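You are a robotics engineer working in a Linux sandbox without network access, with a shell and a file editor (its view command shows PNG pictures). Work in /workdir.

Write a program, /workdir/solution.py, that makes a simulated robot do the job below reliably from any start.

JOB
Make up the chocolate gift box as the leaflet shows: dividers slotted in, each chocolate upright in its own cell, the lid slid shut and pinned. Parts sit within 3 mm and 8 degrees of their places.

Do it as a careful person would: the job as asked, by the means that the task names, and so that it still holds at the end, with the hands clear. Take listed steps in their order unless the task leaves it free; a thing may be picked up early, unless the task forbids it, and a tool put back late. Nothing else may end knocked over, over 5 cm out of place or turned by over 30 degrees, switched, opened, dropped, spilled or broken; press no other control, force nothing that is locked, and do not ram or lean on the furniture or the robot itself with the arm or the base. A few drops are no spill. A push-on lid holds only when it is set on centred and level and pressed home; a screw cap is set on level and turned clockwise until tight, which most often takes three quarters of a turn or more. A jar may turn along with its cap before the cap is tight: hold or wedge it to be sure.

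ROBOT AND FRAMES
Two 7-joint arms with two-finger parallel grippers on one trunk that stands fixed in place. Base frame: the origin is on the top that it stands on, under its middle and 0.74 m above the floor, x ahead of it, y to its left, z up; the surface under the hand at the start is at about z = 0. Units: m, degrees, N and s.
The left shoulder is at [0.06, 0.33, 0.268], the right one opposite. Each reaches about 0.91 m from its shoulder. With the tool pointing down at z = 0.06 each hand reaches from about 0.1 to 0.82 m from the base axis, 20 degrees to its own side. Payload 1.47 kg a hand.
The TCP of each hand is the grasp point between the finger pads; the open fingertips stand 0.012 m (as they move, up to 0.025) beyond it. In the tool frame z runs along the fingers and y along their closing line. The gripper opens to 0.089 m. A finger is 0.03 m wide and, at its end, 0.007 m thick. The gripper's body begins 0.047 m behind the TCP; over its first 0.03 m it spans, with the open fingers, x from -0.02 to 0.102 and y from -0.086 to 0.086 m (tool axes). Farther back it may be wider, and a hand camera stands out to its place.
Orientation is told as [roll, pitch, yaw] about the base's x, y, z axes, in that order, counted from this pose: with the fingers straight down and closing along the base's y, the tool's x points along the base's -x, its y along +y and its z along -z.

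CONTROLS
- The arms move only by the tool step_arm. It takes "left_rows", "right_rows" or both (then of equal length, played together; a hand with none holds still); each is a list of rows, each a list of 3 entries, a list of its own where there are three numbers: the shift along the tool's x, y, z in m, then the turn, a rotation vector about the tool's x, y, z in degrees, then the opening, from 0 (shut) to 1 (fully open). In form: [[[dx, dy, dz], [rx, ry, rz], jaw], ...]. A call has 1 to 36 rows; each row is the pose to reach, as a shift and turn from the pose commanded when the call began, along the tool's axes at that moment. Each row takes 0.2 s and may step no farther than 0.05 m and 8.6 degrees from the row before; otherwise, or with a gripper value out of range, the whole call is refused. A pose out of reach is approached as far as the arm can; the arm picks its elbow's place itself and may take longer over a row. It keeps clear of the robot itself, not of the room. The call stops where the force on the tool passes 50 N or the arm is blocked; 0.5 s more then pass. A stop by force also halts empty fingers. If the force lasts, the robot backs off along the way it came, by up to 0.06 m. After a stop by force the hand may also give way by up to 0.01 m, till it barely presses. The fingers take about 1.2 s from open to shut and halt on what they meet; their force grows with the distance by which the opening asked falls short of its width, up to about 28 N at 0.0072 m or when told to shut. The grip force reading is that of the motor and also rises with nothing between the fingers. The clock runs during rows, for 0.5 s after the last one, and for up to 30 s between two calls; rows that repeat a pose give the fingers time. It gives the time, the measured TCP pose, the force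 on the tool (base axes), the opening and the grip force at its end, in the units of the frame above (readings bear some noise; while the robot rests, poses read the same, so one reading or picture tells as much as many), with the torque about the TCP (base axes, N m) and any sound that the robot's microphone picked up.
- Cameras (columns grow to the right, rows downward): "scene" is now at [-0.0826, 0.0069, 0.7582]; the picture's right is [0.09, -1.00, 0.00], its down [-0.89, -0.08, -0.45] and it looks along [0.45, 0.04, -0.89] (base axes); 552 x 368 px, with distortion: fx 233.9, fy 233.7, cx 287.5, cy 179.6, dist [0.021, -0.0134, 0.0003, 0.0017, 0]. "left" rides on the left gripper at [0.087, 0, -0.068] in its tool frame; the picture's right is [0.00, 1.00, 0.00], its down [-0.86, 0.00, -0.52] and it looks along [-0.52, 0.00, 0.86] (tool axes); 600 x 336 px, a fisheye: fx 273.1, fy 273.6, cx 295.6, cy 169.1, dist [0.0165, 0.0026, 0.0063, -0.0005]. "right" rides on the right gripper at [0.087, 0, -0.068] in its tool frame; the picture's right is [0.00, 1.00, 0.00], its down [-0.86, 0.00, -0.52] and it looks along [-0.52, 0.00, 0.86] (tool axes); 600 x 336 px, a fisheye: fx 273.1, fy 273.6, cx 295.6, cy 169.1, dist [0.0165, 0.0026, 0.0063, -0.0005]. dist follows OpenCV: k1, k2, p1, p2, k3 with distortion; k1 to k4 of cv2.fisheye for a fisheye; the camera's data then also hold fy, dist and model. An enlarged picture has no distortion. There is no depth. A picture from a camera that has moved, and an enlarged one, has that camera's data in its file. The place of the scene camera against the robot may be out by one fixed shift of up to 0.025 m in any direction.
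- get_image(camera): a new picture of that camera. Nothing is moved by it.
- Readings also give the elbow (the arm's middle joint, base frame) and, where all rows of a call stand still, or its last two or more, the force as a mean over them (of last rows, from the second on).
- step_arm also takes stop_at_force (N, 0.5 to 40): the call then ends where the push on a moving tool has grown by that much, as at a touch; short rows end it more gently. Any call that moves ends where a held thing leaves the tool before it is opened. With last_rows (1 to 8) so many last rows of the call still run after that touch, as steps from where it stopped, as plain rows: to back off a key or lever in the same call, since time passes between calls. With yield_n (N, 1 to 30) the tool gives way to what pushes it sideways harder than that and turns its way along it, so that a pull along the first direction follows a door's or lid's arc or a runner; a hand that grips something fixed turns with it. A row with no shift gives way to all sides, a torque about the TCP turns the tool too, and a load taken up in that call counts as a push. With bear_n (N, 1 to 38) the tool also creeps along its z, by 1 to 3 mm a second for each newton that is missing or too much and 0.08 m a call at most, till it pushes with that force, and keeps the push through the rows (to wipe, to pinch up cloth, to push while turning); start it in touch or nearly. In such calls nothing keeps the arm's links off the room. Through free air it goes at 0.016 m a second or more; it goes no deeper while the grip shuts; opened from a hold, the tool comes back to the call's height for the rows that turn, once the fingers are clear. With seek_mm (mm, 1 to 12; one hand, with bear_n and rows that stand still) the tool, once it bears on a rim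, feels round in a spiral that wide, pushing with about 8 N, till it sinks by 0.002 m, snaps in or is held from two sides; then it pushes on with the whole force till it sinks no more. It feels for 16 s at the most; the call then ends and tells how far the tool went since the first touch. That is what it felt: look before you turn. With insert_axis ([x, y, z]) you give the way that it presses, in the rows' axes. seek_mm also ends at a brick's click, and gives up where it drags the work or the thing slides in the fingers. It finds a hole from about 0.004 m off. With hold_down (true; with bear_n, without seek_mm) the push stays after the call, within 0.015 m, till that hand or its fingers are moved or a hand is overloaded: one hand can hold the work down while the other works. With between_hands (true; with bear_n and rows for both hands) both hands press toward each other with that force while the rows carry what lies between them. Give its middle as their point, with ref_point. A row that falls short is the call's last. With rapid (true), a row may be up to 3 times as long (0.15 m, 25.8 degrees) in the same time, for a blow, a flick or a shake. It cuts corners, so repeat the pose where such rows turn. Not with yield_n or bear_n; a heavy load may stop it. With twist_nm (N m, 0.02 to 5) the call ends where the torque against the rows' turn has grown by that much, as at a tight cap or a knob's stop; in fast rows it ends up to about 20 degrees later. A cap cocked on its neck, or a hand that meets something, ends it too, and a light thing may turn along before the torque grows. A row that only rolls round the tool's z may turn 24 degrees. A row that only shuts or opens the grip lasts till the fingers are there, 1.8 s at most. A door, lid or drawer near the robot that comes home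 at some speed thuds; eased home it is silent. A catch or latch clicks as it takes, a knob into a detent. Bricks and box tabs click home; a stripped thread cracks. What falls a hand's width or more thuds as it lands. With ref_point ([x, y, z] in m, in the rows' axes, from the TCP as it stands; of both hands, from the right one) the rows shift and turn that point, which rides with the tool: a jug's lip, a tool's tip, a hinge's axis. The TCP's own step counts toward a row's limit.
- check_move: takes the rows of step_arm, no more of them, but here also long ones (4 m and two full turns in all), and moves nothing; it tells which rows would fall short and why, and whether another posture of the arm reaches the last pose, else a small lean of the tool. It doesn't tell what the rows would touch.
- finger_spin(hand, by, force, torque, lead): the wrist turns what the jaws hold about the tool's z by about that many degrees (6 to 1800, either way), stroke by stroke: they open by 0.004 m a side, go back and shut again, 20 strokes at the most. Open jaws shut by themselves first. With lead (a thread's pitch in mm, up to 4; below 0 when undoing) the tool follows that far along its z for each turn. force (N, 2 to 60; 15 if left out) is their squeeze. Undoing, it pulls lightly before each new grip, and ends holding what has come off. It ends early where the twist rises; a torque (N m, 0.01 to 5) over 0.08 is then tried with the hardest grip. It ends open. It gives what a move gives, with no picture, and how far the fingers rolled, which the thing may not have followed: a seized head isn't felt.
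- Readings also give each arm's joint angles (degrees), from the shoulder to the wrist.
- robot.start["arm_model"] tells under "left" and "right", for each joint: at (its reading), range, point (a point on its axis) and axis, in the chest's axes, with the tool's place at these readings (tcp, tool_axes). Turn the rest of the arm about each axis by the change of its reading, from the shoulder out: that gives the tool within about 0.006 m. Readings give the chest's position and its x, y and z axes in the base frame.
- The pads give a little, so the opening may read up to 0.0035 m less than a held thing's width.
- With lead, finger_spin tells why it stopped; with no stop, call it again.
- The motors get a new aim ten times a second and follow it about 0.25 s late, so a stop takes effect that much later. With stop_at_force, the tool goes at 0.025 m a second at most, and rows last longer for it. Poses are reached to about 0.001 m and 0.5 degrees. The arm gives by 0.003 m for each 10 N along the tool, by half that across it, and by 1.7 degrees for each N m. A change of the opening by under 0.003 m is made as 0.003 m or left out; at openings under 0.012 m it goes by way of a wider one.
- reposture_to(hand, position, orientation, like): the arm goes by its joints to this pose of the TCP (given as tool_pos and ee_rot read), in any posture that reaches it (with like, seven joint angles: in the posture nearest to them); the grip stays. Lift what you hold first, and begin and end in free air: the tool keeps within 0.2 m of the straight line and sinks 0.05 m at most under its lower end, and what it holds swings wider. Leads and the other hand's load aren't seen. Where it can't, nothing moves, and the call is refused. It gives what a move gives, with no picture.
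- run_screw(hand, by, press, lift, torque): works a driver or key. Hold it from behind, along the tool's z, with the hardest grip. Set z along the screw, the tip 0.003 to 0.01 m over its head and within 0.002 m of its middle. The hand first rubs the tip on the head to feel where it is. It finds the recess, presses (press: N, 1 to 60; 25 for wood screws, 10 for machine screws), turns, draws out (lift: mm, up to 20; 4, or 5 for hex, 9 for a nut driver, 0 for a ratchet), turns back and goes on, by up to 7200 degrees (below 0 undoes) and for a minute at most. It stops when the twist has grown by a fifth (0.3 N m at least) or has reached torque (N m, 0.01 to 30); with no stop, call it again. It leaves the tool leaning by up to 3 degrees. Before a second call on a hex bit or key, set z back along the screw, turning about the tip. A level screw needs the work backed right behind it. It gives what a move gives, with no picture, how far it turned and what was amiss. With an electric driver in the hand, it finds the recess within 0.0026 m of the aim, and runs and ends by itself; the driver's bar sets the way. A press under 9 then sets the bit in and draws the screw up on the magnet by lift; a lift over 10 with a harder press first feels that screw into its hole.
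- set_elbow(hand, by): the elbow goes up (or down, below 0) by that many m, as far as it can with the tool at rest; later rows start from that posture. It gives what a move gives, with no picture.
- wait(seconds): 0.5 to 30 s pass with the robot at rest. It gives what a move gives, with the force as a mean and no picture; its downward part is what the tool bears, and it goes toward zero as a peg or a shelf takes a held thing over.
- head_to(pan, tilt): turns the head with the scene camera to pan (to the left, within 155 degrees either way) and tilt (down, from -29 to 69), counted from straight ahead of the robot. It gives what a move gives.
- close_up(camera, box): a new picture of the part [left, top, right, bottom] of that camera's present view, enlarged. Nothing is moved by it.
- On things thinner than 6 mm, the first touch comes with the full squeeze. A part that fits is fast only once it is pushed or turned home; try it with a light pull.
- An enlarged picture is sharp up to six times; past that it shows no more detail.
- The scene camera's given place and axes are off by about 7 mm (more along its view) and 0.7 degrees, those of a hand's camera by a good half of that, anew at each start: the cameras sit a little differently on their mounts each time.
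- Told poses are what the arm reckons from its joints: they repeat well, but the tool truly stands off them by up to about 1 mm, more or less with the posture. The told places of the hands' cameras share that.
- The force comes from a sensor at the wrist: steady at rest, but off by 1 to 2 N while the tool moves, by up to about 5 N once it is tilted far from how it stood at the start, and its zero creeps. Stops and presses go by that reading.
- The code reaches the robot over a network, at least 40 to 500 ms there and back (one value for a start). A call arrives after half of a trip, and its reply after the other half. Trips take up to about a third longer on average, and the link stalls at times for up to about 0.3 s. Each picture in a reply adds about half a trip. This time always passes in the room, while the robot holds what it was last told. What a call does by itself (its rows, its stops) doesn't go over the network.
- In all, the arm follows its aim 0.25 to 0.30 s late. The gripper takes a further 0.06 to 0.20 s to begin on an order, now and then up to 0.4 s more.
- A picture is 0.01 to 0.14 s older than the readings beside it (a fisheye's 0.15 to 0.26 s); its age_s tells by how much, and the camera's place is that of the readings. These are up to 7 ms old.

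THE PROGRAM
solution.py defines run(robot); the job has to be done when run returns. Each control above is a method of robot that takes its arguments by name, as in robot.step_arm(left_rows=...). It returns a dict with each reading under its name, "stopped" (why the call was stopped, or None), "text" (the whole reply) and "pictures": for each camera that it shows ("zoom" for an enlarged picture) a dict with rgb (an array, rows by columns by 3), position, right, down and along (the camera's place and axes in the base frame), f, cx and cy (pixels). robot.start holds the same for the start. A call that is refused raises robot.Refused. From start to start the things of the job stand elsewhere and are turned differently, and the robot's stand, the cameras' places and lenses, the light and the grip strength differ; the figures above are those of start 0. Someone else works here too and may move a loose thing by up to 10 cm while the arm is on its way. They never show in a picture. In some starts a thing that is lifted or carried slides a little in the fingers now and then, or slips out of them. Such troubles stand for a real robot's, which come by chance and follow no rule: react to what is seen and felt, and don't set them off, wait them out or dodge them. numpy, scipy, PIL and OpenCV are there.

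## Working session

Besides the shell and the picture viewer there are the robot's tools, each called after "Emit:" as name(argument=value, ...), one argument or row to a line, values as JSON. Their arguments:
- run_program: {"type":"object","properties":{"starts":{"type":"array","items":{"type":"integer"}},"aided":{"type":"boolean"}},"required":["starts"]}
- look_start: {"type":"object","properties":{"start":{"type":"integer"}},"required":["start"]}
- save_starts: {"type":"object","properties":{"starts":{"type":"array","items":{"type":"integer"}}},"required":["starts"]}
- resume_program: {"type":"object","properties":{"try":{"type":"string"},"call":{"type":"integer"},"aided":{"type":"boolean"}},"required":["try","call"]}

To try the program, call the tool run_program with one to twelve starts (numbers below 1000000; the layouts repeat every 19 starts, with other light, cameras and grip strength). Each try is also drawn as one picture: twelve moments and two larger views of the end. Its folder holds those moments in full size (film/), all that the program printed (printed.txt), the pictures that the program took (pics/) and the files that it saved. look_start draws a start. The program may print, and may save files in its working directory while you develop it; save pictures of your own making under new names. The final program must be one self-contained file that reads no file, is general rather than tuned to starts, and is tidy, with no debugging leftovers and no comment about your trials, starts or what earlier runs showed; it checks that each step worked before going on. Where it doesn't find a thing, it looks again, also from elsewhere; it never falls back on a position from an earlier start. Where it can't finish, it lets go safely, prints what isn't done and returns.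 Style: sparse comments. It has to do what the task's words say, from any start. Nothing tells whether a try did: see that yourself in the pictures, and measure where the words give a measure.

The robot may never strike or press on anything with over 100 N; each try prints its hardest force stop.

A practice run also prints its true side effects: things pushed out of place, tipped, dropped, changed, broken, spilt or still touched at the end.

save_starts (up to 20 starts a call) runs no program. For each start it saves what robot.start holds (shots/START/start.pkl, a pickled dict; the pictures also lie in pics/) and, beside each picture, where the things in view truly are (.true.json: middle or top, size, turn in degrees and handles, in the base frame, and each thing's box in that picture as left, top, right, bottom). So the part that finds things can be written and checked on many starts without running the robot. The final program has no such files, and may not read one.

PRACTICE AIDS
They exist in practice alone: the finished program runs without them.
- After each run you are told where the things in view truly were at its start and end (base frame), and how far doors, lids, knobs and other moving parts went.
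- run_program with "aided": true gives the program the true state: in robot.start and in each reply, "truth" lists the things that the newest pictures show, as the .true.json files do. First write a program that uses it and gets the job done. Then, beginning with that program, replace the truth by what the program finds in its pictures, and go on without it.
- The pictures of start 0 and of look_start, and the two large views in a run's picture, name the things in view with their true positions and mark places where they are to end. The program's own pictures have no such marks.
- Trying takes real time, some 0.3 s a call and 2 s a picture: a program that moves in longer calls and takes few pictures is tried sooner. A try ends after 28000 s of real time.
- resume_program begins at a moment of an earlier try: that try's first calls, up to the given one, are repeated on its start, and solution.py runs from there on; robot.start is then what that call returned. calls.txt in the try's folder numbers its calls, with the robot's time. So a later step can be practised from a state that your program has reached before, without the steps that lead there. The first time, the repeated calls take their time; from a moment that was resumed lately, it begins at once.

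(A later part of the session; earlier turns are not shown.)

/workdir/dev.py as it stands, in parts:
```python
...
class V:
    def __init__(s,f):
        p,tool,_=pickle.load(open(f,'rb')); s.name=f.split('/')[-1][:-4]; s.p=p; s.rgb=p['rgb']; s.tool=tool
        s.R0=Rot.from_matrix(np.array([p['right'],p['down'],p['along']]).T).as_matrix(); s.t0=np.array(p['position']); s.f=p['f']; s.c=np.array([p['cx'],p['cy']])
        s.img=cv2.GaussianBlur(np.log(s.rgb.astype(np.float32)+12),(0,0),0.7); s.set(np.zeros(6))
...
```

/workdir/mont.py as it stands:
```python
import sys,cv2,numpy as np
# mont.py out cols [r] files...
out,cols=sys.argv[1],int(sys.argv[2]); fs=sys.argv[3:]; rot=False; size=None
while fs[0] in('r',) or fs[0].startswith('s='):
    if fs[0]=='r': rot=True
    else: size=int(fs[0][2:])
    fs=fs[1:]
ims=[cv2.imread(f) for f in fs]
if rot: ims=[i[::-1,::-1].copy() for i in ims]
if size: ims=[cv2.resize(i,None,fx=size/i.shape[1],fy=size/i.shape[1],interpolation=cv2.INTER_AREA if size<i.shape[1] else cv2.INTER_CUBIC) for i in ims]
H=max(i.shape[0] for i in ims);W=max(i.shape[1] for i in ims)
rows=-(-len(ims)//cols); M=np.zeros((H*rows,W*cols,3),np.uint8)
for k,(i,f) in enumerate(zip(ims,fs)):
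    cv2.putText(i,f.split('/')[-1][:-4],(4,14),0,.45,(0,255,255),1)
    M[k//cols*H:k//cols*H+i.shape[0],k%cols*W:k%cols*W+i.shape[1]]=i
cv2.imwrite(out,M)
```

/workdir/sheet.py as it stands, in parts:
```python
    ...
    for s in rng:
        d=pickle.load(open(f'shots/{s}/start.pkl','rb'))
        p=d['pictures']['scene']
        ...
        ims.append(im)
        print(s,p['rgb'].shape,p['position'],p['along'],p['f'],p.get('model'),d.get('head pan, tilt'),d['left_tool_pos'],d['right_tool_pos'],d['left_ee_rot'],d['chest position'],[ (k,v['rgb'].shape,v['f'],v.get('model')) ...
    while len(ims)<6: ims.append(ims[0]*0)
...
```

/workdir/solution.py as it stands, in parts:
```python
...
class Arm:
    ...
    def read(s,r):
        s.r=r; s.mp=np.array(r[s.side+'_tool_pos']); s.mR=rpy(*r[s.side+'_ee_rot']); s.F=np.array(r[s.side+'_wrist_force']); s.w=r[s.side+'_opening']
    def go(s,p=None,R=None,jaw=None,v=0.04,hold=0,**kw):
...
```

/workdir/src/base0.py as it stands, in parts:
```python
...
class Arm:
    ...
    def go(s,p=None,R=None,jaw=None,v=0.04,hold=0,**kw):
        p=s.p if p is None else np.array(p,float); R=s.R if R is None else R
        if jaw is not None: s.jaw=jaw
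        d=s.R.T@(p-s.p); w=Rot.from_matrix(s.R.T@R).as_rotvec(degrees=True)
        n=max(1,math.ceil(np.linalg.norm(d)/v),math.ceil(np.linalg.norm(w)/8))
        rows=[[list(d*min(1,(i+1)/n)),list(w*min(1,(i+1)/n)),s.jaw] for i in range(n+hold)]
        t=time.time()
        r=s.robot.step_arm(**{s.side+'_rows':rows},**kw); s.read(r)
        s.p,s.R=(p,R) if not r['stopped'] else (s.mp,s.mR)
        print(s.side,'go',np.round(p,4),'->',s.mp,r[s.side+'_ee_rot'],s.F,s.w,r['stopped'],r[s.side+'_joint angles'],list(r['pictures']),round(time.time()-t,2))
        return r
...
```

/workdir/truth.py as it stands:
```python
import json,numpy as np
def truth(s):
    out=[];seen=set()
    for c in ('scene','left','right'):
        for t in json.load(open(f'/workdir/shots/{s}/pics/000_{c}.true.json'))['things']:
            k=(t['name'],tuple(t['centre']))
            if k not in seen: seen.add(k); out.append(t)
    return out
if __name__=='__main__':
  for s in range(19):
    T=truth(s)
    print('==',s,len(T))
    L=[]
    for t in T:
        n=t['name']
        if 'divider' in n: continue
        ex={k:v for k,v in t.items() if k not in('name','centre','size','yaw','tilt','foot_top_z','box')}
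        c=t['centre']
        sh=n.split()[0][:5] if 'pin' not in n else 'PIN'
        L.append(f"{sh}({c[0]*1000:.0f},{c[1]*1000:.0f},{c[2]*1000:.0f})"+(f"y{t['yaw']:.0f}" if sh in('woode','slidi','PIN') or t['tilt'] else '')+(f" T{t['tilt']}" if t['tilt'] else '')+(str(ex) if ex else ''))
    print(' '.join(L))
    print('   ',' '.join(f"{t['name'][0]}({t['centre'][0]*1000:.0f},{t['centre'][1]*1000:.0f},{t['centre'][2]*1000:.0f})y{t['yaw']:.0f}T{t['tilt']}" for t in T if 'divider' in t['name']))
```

```bash
cd /workdir; sed -n 38p runs/004_start3/printed.txt | cut -c90-600; ls runs/004_start3/film; python3 -c "
import pickle
d=pickle.load(open('shots/3/start.pkl','rb'))
print(d['arm_model']['right'])"
```

```text
-0.1 -0.1] 0.0888 stopped in row 3 (right hand): the arm was blocked (forearm on something outside); the commanded pose is now the measured one [75.4, -28.4, -35.6, 156.1, -21.6, 50.0, -32.7] [] 0.86
00_0s.png
01_13s.png
02_26s.png
03_43s.png
04_54s.png
05_64s.png
06_77s.png
07_90s.png
08_102s.png
09_124s.png
10_139s.png
11_154s.png
{'at': [29.67, 0.5, 3.9, 111.56, -0.04, 67.93, -146.42], 'range': [[-175.0, 175.0], [-116.0, 118.0], [-175.0, 175.0], [-3.0, 181.0], [-175.0, 175.0], [-95.0, 178.0], [-175.0, 175.0]], 'point': [[0.06, -0.33, 0.0], [0.06, -0.33, 0.0], [0.0622, -0.3287, 0.293], [0.106, -0.2997, 0.2926], [0.3947, -0.1081, 0.2357], [0.3947, -0.1081, 0.2357], [0.458, -0.066, 0.1387]], 'axis': [[0.0, 0.0, 1.0], [-0.495, 0.8689, 0.0], [0.0076, 0.0043, 1.0], [-0.5529, 0.8332, 0.0006], [0.7721, 0.5126, -0.3757], [-0.5531, 0.8331, 0.0], [0.0, 0.0, -1.0]], 'slides': [False, False, False, False, False, False, False], 'tcp': [0.458, -0.066, -0.0111], 'tool_axes': [[-1.0, -0.0001, 0.0], [-0.0001, 1.0, 0.0], [0.0, 0.0, -1.0]]}
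```

View /workdir/runs/004_start3/film.png

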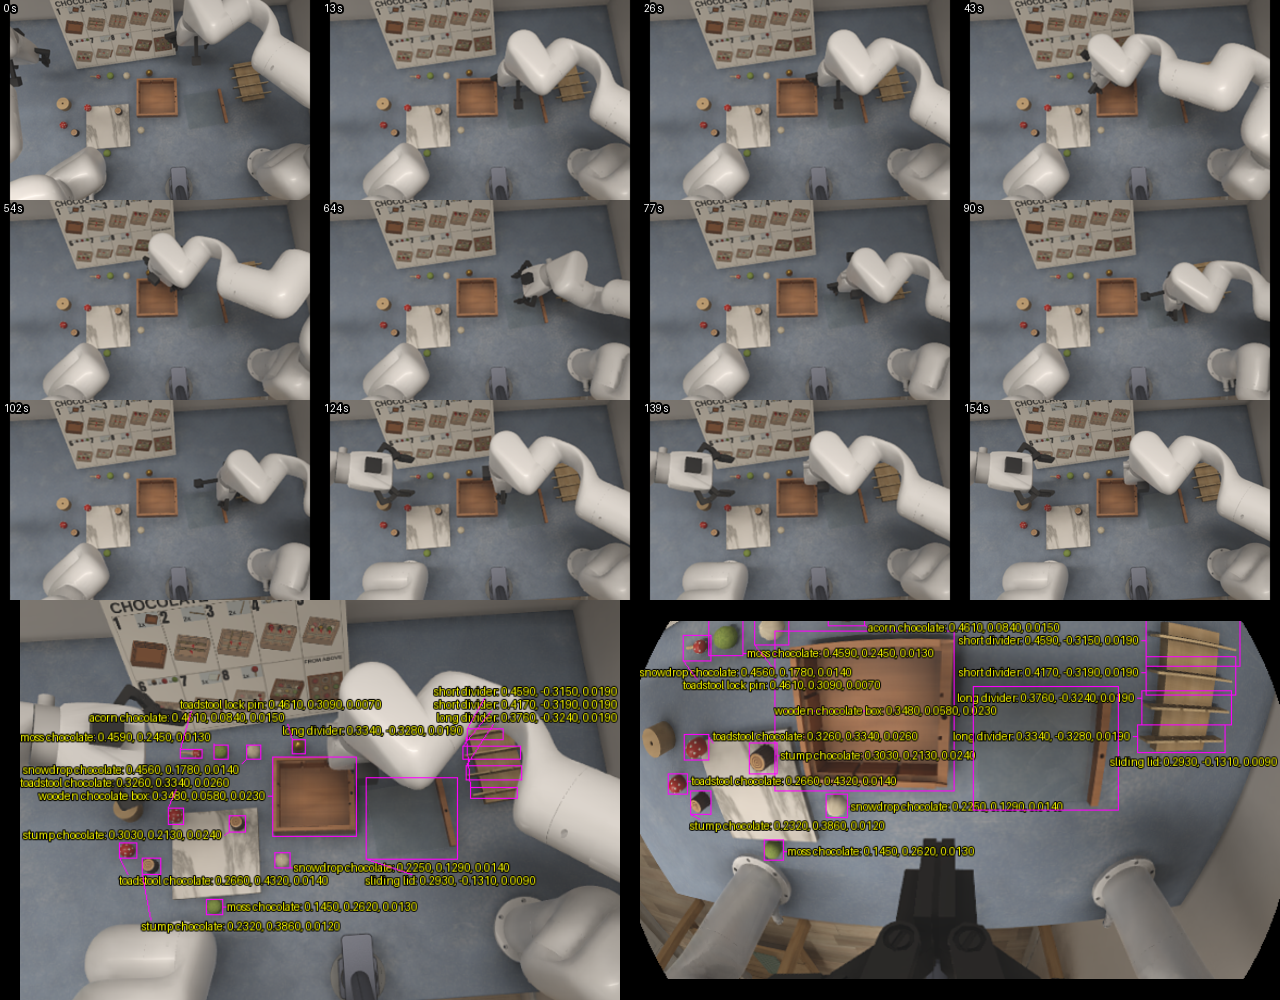

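```bash
cd /workdir
cat > m2.py <<'E'
from dev import *
from truth import truth
def proj(p,P):
    R=np.array([p['right'],p['down'],p['along']]).T; q=(P-p['position'])@R
    K=np.array([[p['f'],0,p['cx']],[0,p['fy'],p['cy']],[0,0,1]])
    ok=q[:,2]>0.05
    if p['model']=='fisheye': u=cv2.fisheye.projectPoints(q[None],np.zeros(3),np.zeros(3),K,np.array(p['dist']))[0][0]
    else: u=cv2.projectPoints(q,np.zeros(3),np.zeros(3),K,np.array(p['dist']))[0][:,0]; ok&=np.hypot(q[:,0],q[:,1])<1.7*q[:,2]
    u[~ok]=-10; return u
X,Y=np.meshgrid(np.arange(.95,-.15,-.004),np.arange(.7,-1,-.004),indexing='ij'); P=np.stack([X,Y,0*X],-1).reshape(-1,3)
ims=[]
for s in (0,2,3,4,5,7,11,13,16,18,9,17):
    d=pickle.load(open(f'shots/{s}/start.pkl','rb')); out=0
    p=d['pictures']['right']; u=proj(p,P).reshape(*X.shape,2).astype(np.float32); a=cv2.remap(p['rgb'],u[...,0],u[...,1],1)
    p=d['pictures']['scene']; u=proj(p,P).reshape(*X.shape,2).astype(np.float32); b=cv2.remap(p['rgb'],u[...,0],u[...,1],1)
    im=np.where((b.sum(2)>0)[...,None],b,a)[:,:,::-1].copy()
    for x in np.arange(0,.9,.2):
        for y in np.arange(-.8,.7,.2): cv2.circle(im,(int((.7-y)/.004),int((.95-x)/.004)),2 if abs(x)+abs(y)<.01 else 1,(0,255,255),-1)
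    cv2.putText(im,str(s),(5,20),0,.6,(0,0,255),2); ims.append(im)
cv2.imwrite('tmp/a.png',np.vstack([np.hstack(ims[i:i+4]) for i in (0,4,8)]))
E
python3 m2.py
```

```text
(no output)
```

View /workdir/tmp/a.png

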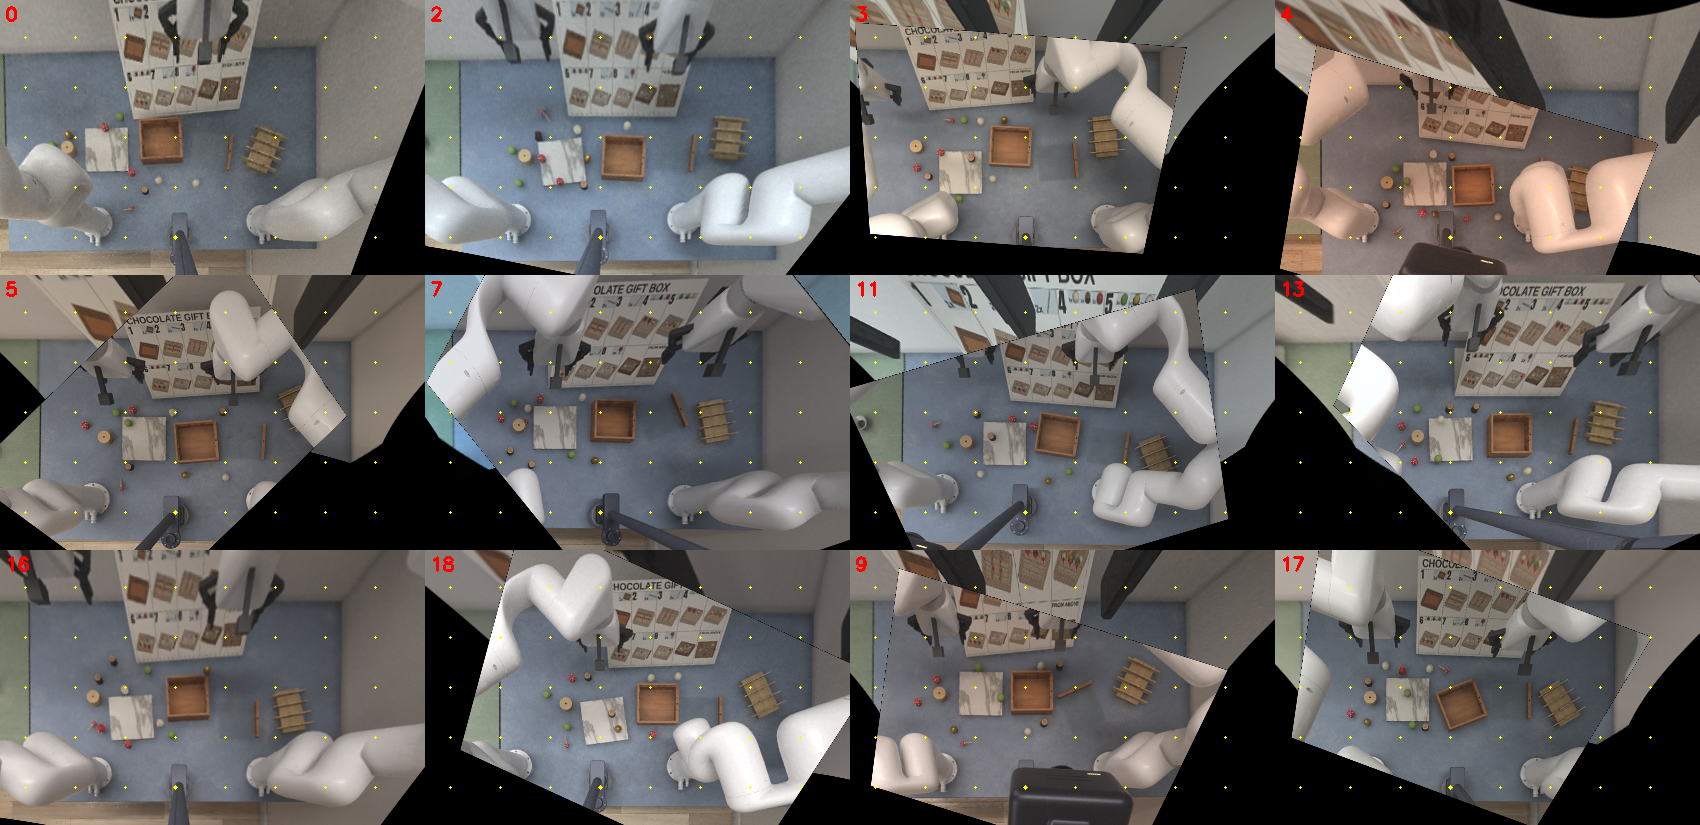

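Emit:
save_starts(
  starts=[19,22,41,1000,54321],
)

```text
shots/19: start.pkl, pics/000_scene.true.json, pics/000_right.true.json, pics/000_left.true.json
shots/22: start.pkl, pics/000_scene.true.json, pics/000_right.true.json, pics/000_left.true.json
shots/41: start.pkl, pics/000_scene.true.json, pics/000_right.true.json, pics/000_left.true.json
shots/1000: start.pkl, pics/000_scene.true.json, pics/000_right.true.json, pics/000_left.true.json
shots/54321: start.pkl, pics/000_scene.true.json, pics/000_right.true.json, pics/000_left.true.json
```

```bash
cd /workdir && python3 -c "
from truth import truth
import pickle
for s in (0,19,3,22,41,1000,12,54321):
    d=pickle.load(open(f'shots/{s}/start.pkl','rb'))
    T=truth(s); print(s,s%19,[t['centre'] for t in T if 'box' in t['name'] or 'pin' in t['name'] or 'acorn' in t['name']],d['left_tool_pos'],d['pictures']['scene']['position'],d['pictures']['left']['f'],d['pictures']['left']['cx'])
for s in range(19):
    d=pickle.load(open(f'shots/{s}/start.pkl','rb')); print(s,d['left_joint angles'],d['right_joint angles'])
"
```

```text
0 0 [[0.369, 0.066, 0.023], [0.408, 0.434, 0.015], [0.114, 0.201, 0.006]] [0.4436, 0.4821, 0.3289] [-0.0826  0.0069  0.7582] 273.1 295.6
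19 0 [[0.369, 0.066, 0.023], [0.408, 0.434, 0.015], [0.114, 0.201, 0.006]] [0.4162, 0.3348, 0.2746] [0.0153 0.1233 1.1125] 273.1 295.6
3 3 [[0.348, 0.058, 0.023], [0.461, 0.084, 0.015], [0.461, 0.309, 0.007]] [0.4252, 0.4473, 0.267] [0.0754 0.0428 1.0712] 273.1 295.6
22 3 [[0.348, 0.058, 0.023], [0.461, 0.084, 0.015], [0.461, 0.309, 0.007]] [0.5001, 0.4204, 0.2586] [-0.0311  0.6701  0.7525] 273.1 295.6
41 3 [[0.348, 0.058, 0.023], [0.461, 0.084, 0.015], [0.461, 0.309, 0.007]] [0.3963, 0.3083, 0.2981] [-0.0987  0.0824  1.385 ] 273.1 295.6
1000 12 [[0.354, -0.027, 0.023], [0.476, 0.266, 0.015], [0.435, 0.343, 0.006]] [0.39, 0.2477, 0.3094] [-0.0759  0.0486  1.3831] 273.1 295.6
12 12 [[0.354, -0.027, 0.023], [0.476, 0.266, 0.015], [0.435, 0.343, 0.006]] [0.4065, 0.3069, 0.2598] [-0.0863  0.5623  0.7431] 273.1 295.6
54321 0 [[0.369, 0.066, 0.023], [0.408, 0.434, 0.015], [0.114, 0.201, 0.006]] [0.3973, 0.3566, 0.276] [-0.107  -0.1007  1.0685] 273.1 295.6
0 [-51.9, -14.7, 26.4, 113.9, 6.6, 79.3, 152.5] [36.6, -8.3, 4.2, 109.8, 0.6, 78.4, -139.4]
1 [37.5, -23.3, -16.8, 129.2, -6.8, 73.3, -156.1] [62.2, -25.8, -24.2, 124.1, -10.4, 79.9, -137.9]
2 [39.2, -14.4, -14.2, 124.2, -3.7, 69.8, -153.3] [81.4, -28.1, -51.6, 128.8, -23.0, 70.9, -138.8]
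3 [-28.9, -18.2, 9.8, 128.6, 3.3, 69.3, 159.3] [29.7, 0.5, 3.9, 111.6, 0.0, 67.9, -146.4]
4 [32.5, -7.2, 8.6, 115.2, 1.1, 71.9, -139.3] [-74.5, -36.6, -4.9, 133.8, -2.9, 82.7, 101.9]
5 [39.9, -11.6, -1.0, 108.8, -0.2, 82.9, -141.0] [76.5, -38.1, -44.4, 124.7, -25.7, 85.0, -138.7]
6 [-67.3, -16.4, 46.5, 124.7, 12.8, 67.3, 153.1] [4.9, 13.5, 29.8, 82.8, -6.7, 85.5, -145.4]
7 [79.4, -50.4, -44.6, 127.7, -32.6, 92.5, -134.3] [37.0, -12.0, 1.5, 109.2, 0.2, 82.8, -141.7]
8 [68.9, -43.3, -40.6, 130.0, -26.6, 86.1, -141.0] [82.5, -24.3, -51.1, 124.4, -19.7, 72.4, -139.8]
9 [80.2, -44.1, -48.4, 130.7, -31.9, 83.1, -134.7] [40.8, -12.6, -2.1, 115.8, -0.5, 76.8, -141.2]
10 [72.7, -40.3, -45.2, 133.1, -27.9, 79.1, -139.2] [28.3, 0.4, 5.0, 112.7, 0.0, 66.9, -146.6]
11 [25.7, -5.6, 3.0, 120.1, 0.2, 65.6, -151.4] [73.8, -41.6, -41.6, 124.4, -26.3, 89.3, -139.4]
12 [76.7, -51.1, -53.6, 132.7, -38.9, 85.1, -139.7] [29.9, 2.3, 5.3, 107.9, -0.2, 69.7, -144.8]
13 [22.9, 5.2, 14.7, 104.6, -1.4, 70.4, -142.0] [70.0, -54.5, -38.5, 130.1, -30.5, 96.5, -138.9]
14 [69.0, -45.1, -40.5, 130.4, -27.4, 87.2, -140.5] [56.5, -19.0, -18.4, 123.7, -6.1, 74.4, -139.4]
15 [87.7, -31.0, -65.5, 123.4, -29.5, 72.9, -144.9] [49.6, -17.2, -11.8, 119.0, -3.6, 78.0, -141.1]
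16 [34.9, -27.9, -15.9, 123.0, -7.4, 84.0, -158.4] [53.6, -21.9, -17.1, 124.8, -6.4, 76.4, -140.7]
17 [34.5, -29.2, -16.1, 124.4, -7.8, 84.0, -158.9] [47.8, -19.4, -11.2, 121.3, -3.9, 77.7, -142.0]
18 [43.4, 1.9, 4.1, 103.3, -0.1, 74.8, -132.4] [-66.9, -15.1, -4.1, 112.8, -1.0, 82.3, 109.5]
```

```bash
cd /workdir
cat > m3.py <<'E'
from dev import *
import re
m=pickle.load(open('shots/3/start.pkl','rb'))['arm_model']['right']
def fk(q):
    R=np.eye(3);t=np.array([0,0,.2682]);P=[];A=[]
    for a,p,d in zip(np.array(m['axis']),np.array(m['point']),np.radians(np.array(q)-m['at'])):
        a=a/np.linalg.norm(a);P.append(R@p+t);A.append(R@a);r=Rot.from_rotvec(a*d).as_matrix();t=t+R@(p-r@p);R=R@r
    x=R@m['tcp']+t; P=np.array(P);A=np.array(A)
    return x,R@np.array(m['tool_axes']).T,np.r_[np.cross(A,x-P).T,A.T],P,A
L=[l for l in open('runs/004_start3/printed.txt') if l.startswith('right go')]
Q=[np.array(eval(re.findall(r'\[[^\[]*\] \[\]',l)[0][:-3])) for l in L]
for a,b in zip(Q[8:36:2],Q[10:38:2]):
    x0,R0=fk(a)[:2];x1,R1=fk(b)[:2];q=a.copy();w=Rot.from_matrix(R1@R0.T).as_rotvec()
    for s in np.linspace(0,1,60):
        x,R,J=fk(q)[:3]; e=np.r_[x0+(x1-x0)*s-x,Rot.from_matrix(Rot.from_rotvec(w*s).as_matrix()@R0@R.T).as_rotvec()]; q=q+np.degrees(np.linalg.pinv(J)@e)
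    print(x1,b,(q-b)[:3])
for q in ([75.4,-28.4,-35.6,156.1,-21.6,50,-32.7],[69.9, -28.2, -31.7, 156.6, -19.6, 49.9, -39.7],[63.6, -28.9, -33.6, 155.7, -20.9, 51.7, -37.1],[84.2, -26.1, -38.5, 151.0, -20.6, 51.8, -28.1],[54.8, -29.4, -30.1, 161.7, -20.1, 46.1, 42.2]):
    x,R,J,P,A=fk(q); print(P[3],A[3],P[3]-.1*A[3])
E
python3 m3.py
```

```text
[0.322 0.084 0.168] [ 41.4   8.1  16.9 117.8  -2.8  54.7 -75.2] [ 0.57  -0.024 -0.592]
[0.348 0.095 0.168] [ 43.7  12.   13.  112.7  -3.4  55.7 -31.6] [ 0.532 -0.025 -0.567]
[0.374 0.084 0.168] [ 45.2  13.1   8.1 111.   -2.2  56.2   9.3] [ 0.549 -0.017 -0.589]
[0.385 0.058 0.168] [ 46.6  10.5   3.6 114.4  -0.6  55.1  50.3] [ 0.494 -0.005 -0.521]
[0.374 0.031 0.167] [ 48.1   5.5   0.9 121.    0.   53.3  94.1] [ 0.615 -0.001 -0.629]
[0.348 0.021 0.168] [ 49.5   1.    1.1 126.3   0.1  52.5 140.4] [ 0.654 -0.    -0.657]
[ 0.348 -0.061  0.2  ] [ 49.8 -12.8  -6.4 135.3  -1.7  57.2 134.3] [-3.71   0.065  3.539]
[ 0.348 -0.093  0.116] [ 64.8 -16.7 -35.9 158.2  50.5  27.   74.4] [ 1.76  -0.441 -1.8  ]
[ 0.292 -0.168  0.147] [ 42.1 -32.3  -7.6 160.2  -4.9  51.8 128.5] [-5.946  0.234  6.12 ]
[ 0.3   -0.217  0.113] [ 36.3 -32.2 -12.7 166.1  -9.   45.9 121.6] [ 0.554 -0.063 -0.623]
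[ 0.329 -0.131  0.147] [ 61.6 -21.7 -25.1 150.8 -11.9  49.7  45.9] [-0.256  0.042  0.254]
[ 0.316 -0.2    0.113] [ 54.8 -29.5 -30.3 161.8 -20.1  46.   42.1] [-0.911  0.238  0.979]
[ 0.293 -0.095  0.148] [ 84.3 -26.  -38.6 150.9 -20.6  51.8 -28.2] [ 0.217 -0.073 -0.209]
[ 0.294 -0.13   0.132] [ 75.4 -28.4 -35.6 156.1 -21.6  50.  -32.7] [ 4.495 -1.605 -4.491]
[ 0.064 -0.436  0.546] [-0.658  0.701  0.277] [ 0.13  -0.506  0.519]
[ 0.052 -0.433  0.548] [-0.64   0.727  0.248] [ 0.116 -0.505  0.523]
[ 0.04  -0.436  0.546] [-0.531  0.804  0.267] [ 0.093 -0.516  0.519]
[ 0.083 -0.425  0.549] [-0.722  0.635  0.274] [ 0.155 -0.488  0.522]
[ 0.021 -0.43   0.546] [-0.455  0.856  0.246] [ 0.067 -0.516  0.521]
```

```bash
cd /workdir && cat > build.sh <<'E'
#!/bin/bash
# build.sh [exp.py ...]: concatenates the parts (and experiment overrides) into solution.py
cd /workdir; : > solution.py; first=1
for f in src/[0-9][0-9]_*.py "$@"; do [ $first = 1 ] || printf '\n\n' >> solution.py; first=0; cat $f >> solution.py; done
python3 -m py_compile solution.py && wc -l solution.py
cat src/[0-9][0-9]_*.py > lib.py
E
chmod +x build.sh
cat > src/10_head.py <<'E'
"""Makes up the chocolate gift box: dividers, nine chocolates, sliding lid and lock pin.

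Lengths are in metres and angles in degrees; a pose is a 4 x 4 matrix.
"""
import itertools
import math

import cv2
import numpy as np
from scipy import ndimage
from scipy.optimize import least_squares
from scipy.spatial.transform import Rotation

MM = 0.001
X, Y, Z = np.eye(3)


class Setback(Exception):
    """A step did not work; it may be tried again."""


# ---------------------------------------------------------------- geometry

def unit(v):
    v = np.asarray(v, float)
    return v / np.maximum(np.linalg.norm(v, axis=-1, keepdims=True), 1e-12)


def norm(v):
    return np.linalg.norm(v, axis=-1)


def wrap(angle, period=360):
    return (angle + period / 2) % period - period / 2


def heading(v):
    return np.degrees(np.arctan2(v[..., 1], v[..., 0]))


def toward(angle):
    return np.array([math.cos(math.radians(angle)), math.sin(math.radians(angle)), 0.0])


def angle_between(a, b):
    return math.degrees(math.acos(np.clip(unit(a) @ unit(b), -1, 1)))


def rot(vector):
    return Rotation.from_rotvec(vector, degrees=True).as_matrix()


def rotvec(matrix):
    return Rotation.from_matrix(matrix).as_rotvec(degrees=True)


def pose(position=(0, 0, 0), axes=None):
    T = np.eye(4)
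    T[:3, 3] = position
    if axes is not None:
        T[:3, :3] = axes
    return T


def flat_pose(x, y, yaw, z=0.0):
    return pose((x, y, z), rot(yaw * Z))


def inv(T):
    return pose(-T[:3, :3].T @ T[:3, 3], T[:3, :3].T)


def apply(T, points):
    return np.asarray(points) @ T[:3, :3].T + T[:3, 3]


def shifted(T, by):
    return pose(by) @ T


def turned(T, vector, about):
    return pose(about) @ pose(axes=rot(vector)) @ pose(-np.asarray(about)) @ T


def nudged(T, delta):
    """T moved by a shift and a rotation vector, both in its own axes."""
    return T @ pose(delta[:3], rot(delta[3:6]))


def offset(A, B):
    D = inv(A) @ B
    return np.r_[D[:3, 3], rotvec(D[:3, :3])]


def between(A, B, step=0.04, turn=8.0):
    """Poses on the straight way from A (left out) to B."""
    d = offset(A, B)
    n = max(1, math.ceil(norm(d[:3]) / step), math.ceil(norm(d[3:]) / turn))
    return [nudged(A, d * (k + 1) / n) for k in range(n)]


def tool_axes(yaw, lean=0.0):
    """Fingers down, the camera on the side opposite to heading yaw; a positive lean raises the camera."""
    return rot(yaw * Z) @ rot(-lean * Y) @ np.diag([-1.0, 1.0, -1.0])


def block(xs, ys, zs):
    """An axis-parallel block as its low and high corner, from ranges in mm."""
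    return np.array([sorted(xs), sorted(ys), sorted(zs)], float).T * MM
E
cat > src/20_arm.py <<'E'
# ---------------------------------------------------------------- arms

FULL_OPENING = 0.0888


class Chain:
    """Kinematics of one arm, for many postures at once."""

    def __init__(self, start, side):
        model = start["arm_model"][side]
        chest = pose(start["chest position"], np.array(start["chest axes"]).T)
        self.at = np.array(model["at"])
        self.low, self.high = np.array(model["range"]).T
        self.points = apply(chest, model["point"])
        self.axes = unit(np.array(model["axis"]) @ chest[:3, :3].T)
        self.tool = chest @ pose(model["tcp"], rot(rotvec(np.array(model["tool_axes"]).T)))
        self.shoulder = self.points[0]
        self.sense = np.sign(self.axes[0, 2])

    def forward(self, q):
        """Tool poses, and a point and the axis of each joint."""
        q = np.atleast_2d(q)
        T = np.tile(np.eye(4), (len(q), 1, 1))
        points, axes = [], []
        for point, axis, angle in zip(self.points, self.axes, (q - self.at).T):
            points.append(T[:, :3, :3] @ point + T[:, :3, 3])
            axes.append(T[:, :3, :3] @ axis)
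            joint = np.tile(np.eye(4), (len(q), 1, 1))
            joint[:, :3, :3] = rot(angle[:, None] * axis)
            joint[:, :3, 3] = point - joint[:, :3, :3] @ point
            T = T @ joint
        return T @ self.tool, np.stack(points, 1), np.stack(axes, 1)

    def solve(self, goals, q, hold_swivel=False, rounds=8):
        """Postures near q for the goal poses, and whether they reach them."""
        goals = np.reshape(goals, (-1, 4, 4))
        q = np.array(np.broadcast_to(q, (len(goals), 7)), float)
        for k in range(rounds + 1):
            T, points, axes = self.forward(q)
            turn = np.radians(rotvec(goals[:, :3, :3] @ T[:, :3, :3].transpose(0, 2, 1)))
            miss = np.c_[goals[:, :3, 3] - T[:, :3, 3], 0.3 * turn]
            if k == rounds or abs(miss).max() < 2e-5:
                break
            J = np.concatenate([np.cross(axes, T[:, None, :3, 3] - points), 0.3 * axes], 2)
            if hold_swivel:
                J[:, 2] = 0
            step = J @ np.linalg.solve(J.transpose(0, 2, 1) @ J + 1e-4 * np.eye(6), miss[..., None])
            step = np.degrees(step[..., 0])
            q += step / np.maximum(1, abs(step).max(1, keepdims=True) / 25)
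        return q, norm(miss) < 0.5 * MM

    def posture(self, goals, swivel=0.0):
        """Elbow-up postures for the goal poses, with the third joint at swivel."""
        goals = np.reshape(goals, (-1, 4, 4))
        q = np.tile([0, 0, 0, 120, 0, 60, 0.0], (len(goals), 1))
        q[:, 2] = self.sense * np.asarray(swivel)
        q[:, 0] = self.sense * heading(goals[:, :3, 3] - 0.2 * goals[:, :3, 2] - self.shoulder) - q[:, 2]
        twist = Rotation.from_matrix(self.forward(q)[0][:, :3, :3].transpose(0, 2, 1) @ goals[:, :3, :3]).as_quat()
        q[:, 6] = self.sense * np.degrees(2 * np.arctan2(twist[:, 2], twist[:, 3]))
        q, reached = self.solve(goals, q, hold_swivel=True, rounds=20)
        q[:, 4::2] = wrap(q[:, 4::2])
        return q, reached

    def slack(self, q):
        """Degrees to the nearest joint limit."""
        return np.minimum(q - self.low, self.high - q).min(-1)


class Hand:
    """One arm with its gripper and camera."""

    def __init__(self, robot, side):
        self.robot, self.side = robot, side
        self.chain = Chain(robot.start, side)
        self.mount = np.eye(4)
        self.read(robot.start)
        self.aim = self.T
        self.gap = self.opening

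    def read(self, reply):
        def value(name):
            return np.array(reply[f"{self.side}_{name}"], float)

        axes = Rotation.from_euler("xyz", value("ee_rot"), degrees=True).as_matrix() @ tool_axes(0)
        self.T = pose(value("tool_pos"), axes)
        self.q = value("joint angles")
        self.force, self.moment = value("wrist_force"), value("moment")
        self.opening, self.squeeze = float(value("opening")), float(value("grasp_force"))
        self.stopped = reply["stopped"]

    def move(self, *goals, step=0.04, turn=8.0, dwell=0, **options):
        """Straight moves through the goal poses; returns why they stopped, or None."""
        path = [self.aim]
        for goal in goals:
            path += between(path[-1], goal, step, turn)
        path = path[1:] + path[-1:] * dwell
        jaw = float(np.clip(self.gap / FULL_OPENING, 0, 1))
        for first in range(0, len(path), 36):
            part = path[first:first + 36]
            rows = [[d[:3].tolist(), d[3:].tolist(), jaw] for d in (offset(self.aim, T) for T in part)]
            self.read(self.robot.step_arm(**{f"{self.side}_rows": rows}, **options))
            gave_way = "bear_n" in options or "yield_n" in options
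            self.aim = self.T if self.stopped or gave_way else part[-1]
            if self.stopped:
                break
        return self.stopped

    def jaws(self, gap, dwell=1):
        self.gap = gap
        self.move(dwell=dwell)

    def rest(self, seconds=0.5):
        self.read(self.robot.wait(seconds=seconds))

    def swing(self, goal, q):
        """A move by the joints to the goal pose, in posture q."""
        angles = Rotation.from_matrix(goal[:3, :3] @ tool_axes(0).T).as_euler("xyz", degrees=True)
        self.read(self.robot.reposture_to(hand=self.side, position=goal[:3, 3].tolist(),
                                          orientation=angles.tolist(), like=np.ravel(q).tolist()))
        self.aim = self.T if self.stopped else goal
        return self.stopped
E
cat > src/dbg0.py <<'E'
import time, pickle
np.set_printoptions(precision=2, suppress=True, linewidth=200)
class Spy:
    def __init__(s, robot): s.r = robot; s.start = robot.start; s.Refused = robot.Refused; s.truth = {}; s.last = robot.start
    def __getattr__(s, n):
        def f(**k):
            t = time.time(); r = getattr(s.r, n)(**k); s.dt = time.time() - t
            if 'time_s' in r: s.last = r
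            return r
        return f
def shot(h, box, name):
    r = h.robot.close_up(camera=h.side, box=[int(b) for b in box]); p = r['pictures']['zoom']
    cv2.imwrite(name + '.png', p['rgb'][:, :, ::-1]); p['opening'] = h.opening; p['side'] = h.side
    pickle.dump((p, (h.T[:3, 3], h.T[:3, :3]), r.get('truth')), open(name + '.pkl', 'wb'))
def look_pose(target, dist, yaw, lean=0):
    R = tool_axes(yaw, lean); return pose(np.array(target) - dist * (R @ np.array([-.517, 0, .856])) - R @ np.array([.087, 0, -.068]), R)
def go(h, T, sw=0):
    q, ok = h.chain.posture(T, sw); q0 = h.q; t0 = h.robot.last['time_s']; h.swing(T, q)
    print(h.side, 'swing', ok, 'dq', abs(q[0] - q0).max().round(), 'sim', round(h.robot.last['time_s'] - t0, 1), 'real', round(h.robot.dt, 1), 'qerr', abs(h.q - q[0]).max().round(1), 'err', offset(T, h.T) * [1e3, 1e3, 1e3, 1, 1, 1], h.stopped)
E
cat > src/e3.py <<'E'
def run(robot):
    robot = Spy(robot); R = Hand(robot, 'right'); L = Hand(robot, 'left')
    S = np.array([1e3, 1e3, 1e3, 1, 1, 1])
    B = flat_pose(.34788, .05755, -92.666)
    for k, yaw in enumerate((-70, -130, 180, 70)):
        go(R, look_pose([0.395, -0.32, 0.02], 0.24, yaw)); R.rest(); shot(R, [180, 60, 420, 280], f'rack_{k}')
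    print(robot.last['text'])
    for name, c, yaws in (('snow', [.225, .129, .014], (-130,)), ('stump', [.303, .213, .024], (-110,)), ('toad', [.326, .334, .026], (-90,)), ('moss', [.459, .245, .013], (-60,)), ('pin', [.461, .309, .007], (-90,)), ('acorn', [.461, .084, .015], (-85,))):
        for yaw in yaws:
            for lean in (40, 0):
                T = look_pose(c, 0.2, yaw, lean)
                go(L, shifted(T, .06 * Z)); L.move(T, dwell=1); shot(L, [250, 120, 345, 215], f'{name}_{lean}'); L.move(shifted(T, .06 * Z))
    go(L, pose([.2, .6, .3], tool_axes(-90)))
    R.jaws(0.0285)
    T = B @ pose([0, 0, .09], tool_axes(-90))
    go(R, shifted(T, .05 * Z)); R.move(T)
    print('err', offset(T, R.T) * S)
    for k in range(3): R.rest(); print('rest', offset(T, R.T) * S)
    for k in range(5):
        R.move(nudged(R.aim, offset(R.T, T)), dwell=1); print('corr', offset(T, R.T) * S, offset(T, R.aim) * S)
    for k in list(range(5)) + list(range(5, -5, -1)):
        R.move(nudged(T, np.array([0, k * 2e-4, 0, 0, 0, 0]))); print('step', k, offset(T, R.T) * S)
    for gap in (0, .012, .0285, .05, .0888):
        R.jaws(gap); R.move(B @ pose([0, 0, .036], tool_axes(-90)))
        R.move(B @ pose([0, 0, .01], tool_axes(-90)), step=.001, stop_at_force=2)
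        print('floor', gap, R.opening, R.T[2, 3], R.force, R.stopped); R.move(B @ pose([0, 0, .06], tool_axes(-90)))
    R.jaws(0.0285)
    for d in (17, 15, 13.5, 12.5, 11.5, 10, 8.5, 7.5, 6.5, 5.5, 4.5, 3):
        x = .069 - .01425 - d * MM
        R.move(B @ pose([x, 0, .066], tool_axes(-90)), dwell=1)
        R.move(B @ pose([x, 0, .02], tool_axes(-90)), step=.002, stop_at_force=1.5)
        print('side', d, R.opening, (inv(B) @ R.T)[:3, 3] * 1e3, R.force, bool(R.stopped)); R.move(B @ pose([x, 0, .066], tool_axes(-90)))
E
./build.sh src/dbg0.py src/e3.py
```

```text
287 solution.py
```

Emit:
run_program(
  starts=[3],
  aided=true,
)

```text
start 3: the program ran to its end; ended at 222 s after 144 calls; force stops 0; side effects: none; picture: runs/006_start3/film.png
truly, at the start (base frame, m): wooden chocolate box middle [0.348, 0.058, 0.023], turned -93.0 degrees; long divider middle [0.334, -0.328, 0.019], turned -84.0 degrees; long divider middle [0.376, -0.324, 0.019], turned -84.0 degrees; short divider middle [0.417, -0.319, 0.019], turned -84.0 degrees; short divider middle [0.459, -0.315, 0.019], turned -84.0 degrees; moss chocolate middle [0.459, 0.245, 0.013], turned 46.0 degrees; toadstool chocolate middle [0.326, 0.334, 0.026], turned -143.0 degrees; stump chocolate middle [0.303, 0.213, 0.024], turned 161.0 degrees; snowdrop chocolate middle [0.456, 0.178, 0.014], turned -13.0 degrees; acorn chocolate middle [0.461, 0.084, 0.015], turned 84.0 degrees; moss chocolate middle [0.145, 0.262, 0.013], turned -113.0 degrees; toadstool chocolate middle [0.266, 0.432, 0.014], turned -133.0 degrees; stump chocolate middle [0.232, 0.386, 0.012], turned -179.0 degrees; snowdrop chocolate middle [0.225, 0.129, 0.014], turned 134.0 degrees; sliding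 lid middle [0.293, -0.131, 0.009], turned -84.0 degrees; toadstool lock pin middle [0.461, 0.309, 0.007], turned -9.0 degrees
truly, at the end (base frame, m): wooden chocolate box middle [0.348, 0.057, 0.023], turned -93.0 degrees; long divider middle [0.334, -0.328, 0.019], turned -84.0 degrees; long divider middle [0.376, -0.324, 0.019], turned -84.0 degrees; short divider middle [0.459, -0.315, 0.019], turned -84.0 degrees; moss chocolate middle [0.459, 0.245, 0.013], turned 46.0 degrees; toadstool chocolate middle [0.326, 0.334, 0.026], turned -143.0 degrees; stump chocolate middle [0.303, 0.213, 0.024], turned 161.0 degrees; snowdrop chocolate middle [0.456, 0.178, 0.014], turned -13.0 degrees; acorn chocolate middle [0.461, 0.084, 0.015], turned 84.0 degrees; moss chocolate middle [0.145, 0.262, 0.013], turned -113.0 degrees; toadstool chocolate middle [0.266, 0.432, 0.014], turned -133.0 degrees; stump chocolate middle [0.232, 0.386, 0.012], turned -179.0 degrees; snowdrop chocolate middle [0.225, 0.129, 0.014], turned 134.0 degrees; sliding lid middle [0.293, -0.131, 0.009], turned -84.0 degrees; toadstool lock pin middle [0.461, 0.309, 0.007], turned -9.0 degrees; marble slab middle [0.249, 0.258, 0.006], turned -90.0 degrees
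 0.2   0.4  -0.    0.3   0.26]
corr [-0.69 -0.12  1.1   0.1  -0.2  -0.17] [-0.28  0.37  0.7   0.    0.   -0.17]
step 0 [ 0.32 -0.06 -0.3   0.1  -0.2  -0.17]
step 1 [ 0.32  0.04 -0.1   0.1  -0.2  -0.17]
step 2 [ 0.32  0.04 -0.1   0.1  -0.2  -0.17]
step 3 [ 0.32  0.04 -0.1   0.1  -0.2  -0.17]
step 4 [ 0.46  0.93 -0.1   0.1  -0.2  -0.17]
step 5 [ 0.15  0.74  0.    0.1  -0.2  -0.17]
step 4 [ 0.15  0.74 -0.1   0.1  -0.2  -0.17]
step 3 [ 0.15  0.74 -0.1   0.1  -0.2  -0.17]
step 2 [ 0.15  0.74 -0.1   0.1  -0.2  -0.17]
step 1 [ 0.2  -0.46  0.1   0.1  -0.2  -0.27]
step 0 [ 0.3  -0.36  0.1   0.1  -0.2  -0.17]
step -1 [ 0.3  -0.36  0.1   0.1  -0.2  -0.17]
step -2 [ 0.3  -0.36  0.1   0.1  -0.2  -0.17]
step -3 [ 0.3  -0.36  0.1   0.1  -0.2  -0.17]
step -4 [ 0.37 -1.17  0.1   0.1  -0.2  -0.27]
floor 0 0.0 0.0293 [-0.1  0.1  0.5] stopped in row 9 (right hand): the force on the tool changed by as much as was asked; the commanded pose now lies on the row's line, as far along as the tool got
floor 0.012 0.012 0.0302 [-0.1 -0.2  0.7] stopped in row 8 (right hand): the force on the tool changed by as much as was asked; the commanded pose now lies on the row's line, as far along as the tool got
floor 0.0285 0.0288 0.0298 [ 0.  -0.1  0.6] stopped in row 8 (right hand): the force on the tool changed by as much as was asked; the commanded pose now lies on the row's line, as far along as the tool got
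floor 0.05 0.05 0.0279 [ 0.  -0.1  0.3] stopped in row 11 (right hand): the force on the tool changed by as much as was asked; the commanded pose now lies on the row's line, as far along as the tool got
floor 0.0888 0.0888 0.0171 [-0.1 -0.2  0.6] stopped in row 21 (right hand): the force on the tool changed by as much as was asked; the commanded pose now lies on the row's line, as far along as the tool got
side 17 0.0279 [38.01 -0.41 30.1 ] [-0.1 -0.1  0.3] True
side 15 0.0279 [39.39 -0.05 30.1 ] [ 0.  -0.1 -0.1] True
side 13.5 0.0279 [41.59  0.15 54.1 ] [-0.1 -0.2  0.1] True
side 12.5 0.0279 [42.09  0.18 54.2 ] [-0.2 -0.3  0.6] True
side 11.5 0.0279 [43.18  0.33 54.2 ] [-0.3 -0.4  0.6] True
side 10 0.0279 [44.79  0.2  54.  ] [-0.3 -0.5  0.8] True
side 8.5 0.0279 [46.92 -0.5  54.2 ] [ 0.  -0.1  0.9] True
side 7.5 0.0279 [46.81 -0.1  54.2 ] [-0.1 -0.5  0.8] True
side 6.5 0.0279 [48.12 -0.44 60.2 ] [-0.2 -0.3  0.7] True
side 5.5 0.0279 [49.06  0.9  61.4 ] [-0.1 -0.4  1.2] True
side 4.5 0.0279 [51.04 -0.81 62.1 ] [0.3 0.1 0.8] True
side 3 0.0279 [50.89  0.29 61.9 ] [-0.2 -0.1  1. ] True
```

```bash
cd /workdir; d=$(ls -d runs/* | tail -1); grep -v "^left_\|^right_\|^chest\|^side" $d/printed.txt | cut -c1-260; cd $d; python3 ../../mont.py ../../tmp/a.png 4 r s=450 snow_40.png stump_40.png toad_40.png moss_40.png pin_40.png acorn_0.png pin_0.png rack_2.png
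```

```text
right swing [ True] dq 44.0 sim 2.0 real 0.8 qerr 1.4 err [-0.27  0.31  0.04 -0.    0.3   0.1 ] None
right swing [ True] dq 58.0 sim 2.7 real 0.9 qerr 0.5 err [ 0.03  0.19 -0.46  0.2  -0.2   0.1 ] None
right swing [ True] dq 46.0 sim 2.5 real 0.8 qerr 0.2 err [ 0.42  0.2  -0.06  0.    0.    0.2 ] None
right swing [ True] dq 104.0 sim 3.7 real 1.3 qerr 1.0 err [ 0.06 -0.    0.04  0.1  -0.1   0.1 ] None
time_s: 16.4
left swing [ True] dq 122.0 sim 4.1 real 1.4 qerr 0.4 err [-0.14 -0.64  0.14 -0.01 -0.1   0.23] None
left swing [ True] dq 60.0 sim 2.2 real 0.9 qerr 2.3 err [-0.16  0.21  0.2  -0.    0.2   0.2 ] None
left swing [ True] dq 61.0 sim 2.3 real 0.9 qerr 0.4 err [-0.04  0.05 -0.34 -0.11 -0.2   0.23] None
left swing [ True] dq 56.0 sim 2.1 real 0.9 qerr 1.4 err [ 0.14 -0.17  0.1   0.    0.    0.1 ] None
left swing [ True] dq 61.0 sim 2.3 real 1.0 qerr 1.5 err [ 0.09 -0.2  -0.05 -0.03 -0.   -0.15] None
left swing [ True] dq 51.0 sim 2.0 real 0.8 qerr 0.2 err [-0.   0.  -0.1  0.   0.   0. ] None
left swing [ True] dq 59.0 sim 2.2 real 0.8 qerr 1.2 err [-0.25  0.7  -0.16  0.26  0.    0.08] None
left swing [ True] dq 69.0 sim 2.5 real 0.9 qerr 1.1 err [-0.42 -0.47  0.   -0.1   0.2  -0.1 ] None
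left swing [ True] dq 88.0 sim 2.8 real 1.1 qerr 2.0 err [ 0.32  0.2  -0.25  0.04 -0.   -0.08] None
left swing [ True] dq 48.0 sim 2.1 real 0.8 qerr 1.8 err [ 0.3 -0.4  0.   0.2 -0.  -0.1] None
left swing [ True] dq 57.0 sim 2.2 real 0.8 qerr 0.7 err [ 0.16  0.3  -0.24 -0.07  0.1   0.15] None
left swing [ True] dq 65.0 sim 2.3 real 0.8 qerr 12.6 err [-0.36  0.2   0.1  -0.2  -0.1  -0.  ] None
left swing [ True] dq 98.0 sim 3.2 real 1.2 qerr 0.9 err [ 0.3  0.  -0.3 -0.2  0.  -0.1] None
right swing [ True] dq 59.0 sim 3.0 real 1.1 qerr 2.5 err [ 0.84  0.41  0.3  -0.   -0.2  -0.07] None
err [ 0.22 -0.06 -0.1  -0.   -0.2  -0.07]
rest [ 0.32 -0.06 -0.2  -0.   -0.2  -0.07]
rest [ 0.32  0.04 -0.2  -0.   -0.2  -0.07]
rest [ 0.32  0.04 -0.2  -0.   -0.2  -0.07]
corr [-0.58 -0.02 -0.1   0.    0.3  -0.07] [-0.32 -0.04  0.2   0.    0.2   0.07]
corr [ 0.61 -0.18  0.   -0.   -0.2  -0.07] [ 0.26 -0.01  0.3   0.   -0.1   0.13]
corr [-0.48 -0.03 -0.1  -0.   -0.2  -0.07] [-0.35  0.17  0.3   0.    0.1   0.2 ]
corr [ 0.41 -0.17 -0.3  -0.    0.3   0.43] [ 0.13  0.2   0.4  -0.    0.3   0.26]
corr [-0.69 -0.12  1.1   0.1  -0.2  -0.17] [-0.28  0.37  0.7   0.    0.   -0.17]
step 0 [ 0.32 -0.06 -0.3   0.1  -0.2  -0.17]
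step 1 [ 0.32  0.04 -0.1   0.1  -0.2  -0.17]
step 2 [ 0.32  0.04 -0.1   0.1  -0.2  -0.17]
step 3 [ 0.32  0.04 -0.1   0.1  -0.2  -0.17]
step 4 [ 0.46  0.93 -0.1   0.1  -0.2  -0.17]
step 5 [ 0.15  0.74  0.    0.1  -0.2  -0.17]
step 4 [ 0.15  0.74 -0.1   0.1  -0.2  -0.17]
step 3 [ 0.15  0.74 -0.1   0.1  -0.2  -0.17]
step 2 [ 0.15  0.74 -0.1   0.1  -0.2  -0.17]
step 1 [ 0.2  -0.46  0.1   0.1  -0.2  -0.27]
step 0 [ 0.3  -0.36  0.1   0.1  -0.2  -0.17]
step -1 [ 0.3  -0.36  0.1   0.1  -0.2  -0.17]
step -2 [ 0.3  -0.36  0.1   0.1  -0.2  -0.17]
step -3 [ 0.3  -0.36  0.1   0.1  -0.2  -0.17]
step -4 [ 0.37 -1.17  0.1   0.1  -0.2  -0.27]
floor 0 0.0 0.0293 [-0.1  0.1  0.5] stopped in row 9 (right hand): the force on the tool changed by as much as was asked; the commanded pose now lies on the row's line, as far along as the tool got
floor 0.012 0.012 0.0302 [-0.1 -0.2  0.7] stopped in row 8 (right hand): the force on the tool changed by as much as was asked; the commanded pose now lies on the row's line, as far along as the tool got
floor 0.0285 0.0288 0.0298 [ 0.  -0.1  0.6] stopped in row 8 (right hand): the force on the tool changed by as much as was asked; the commanded pose now lies on the row's line, as far along as the tool got
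floor 0.05 0.05 0.0279 [ 0.  -0.1  0.3] stopped in row 11 (right hand): the force on the tool changed by as much as was asked; the commanded pose now lies on the row's line, as far along as the tool got
floor 0.0888 0.0888 0.0171 [-0.1 -0.2  0.6] stopped in row 21 (right hand): the force on the tool changed by as much as was asked; the commanded pose now lies on the row's line, as far along as the tool got
```

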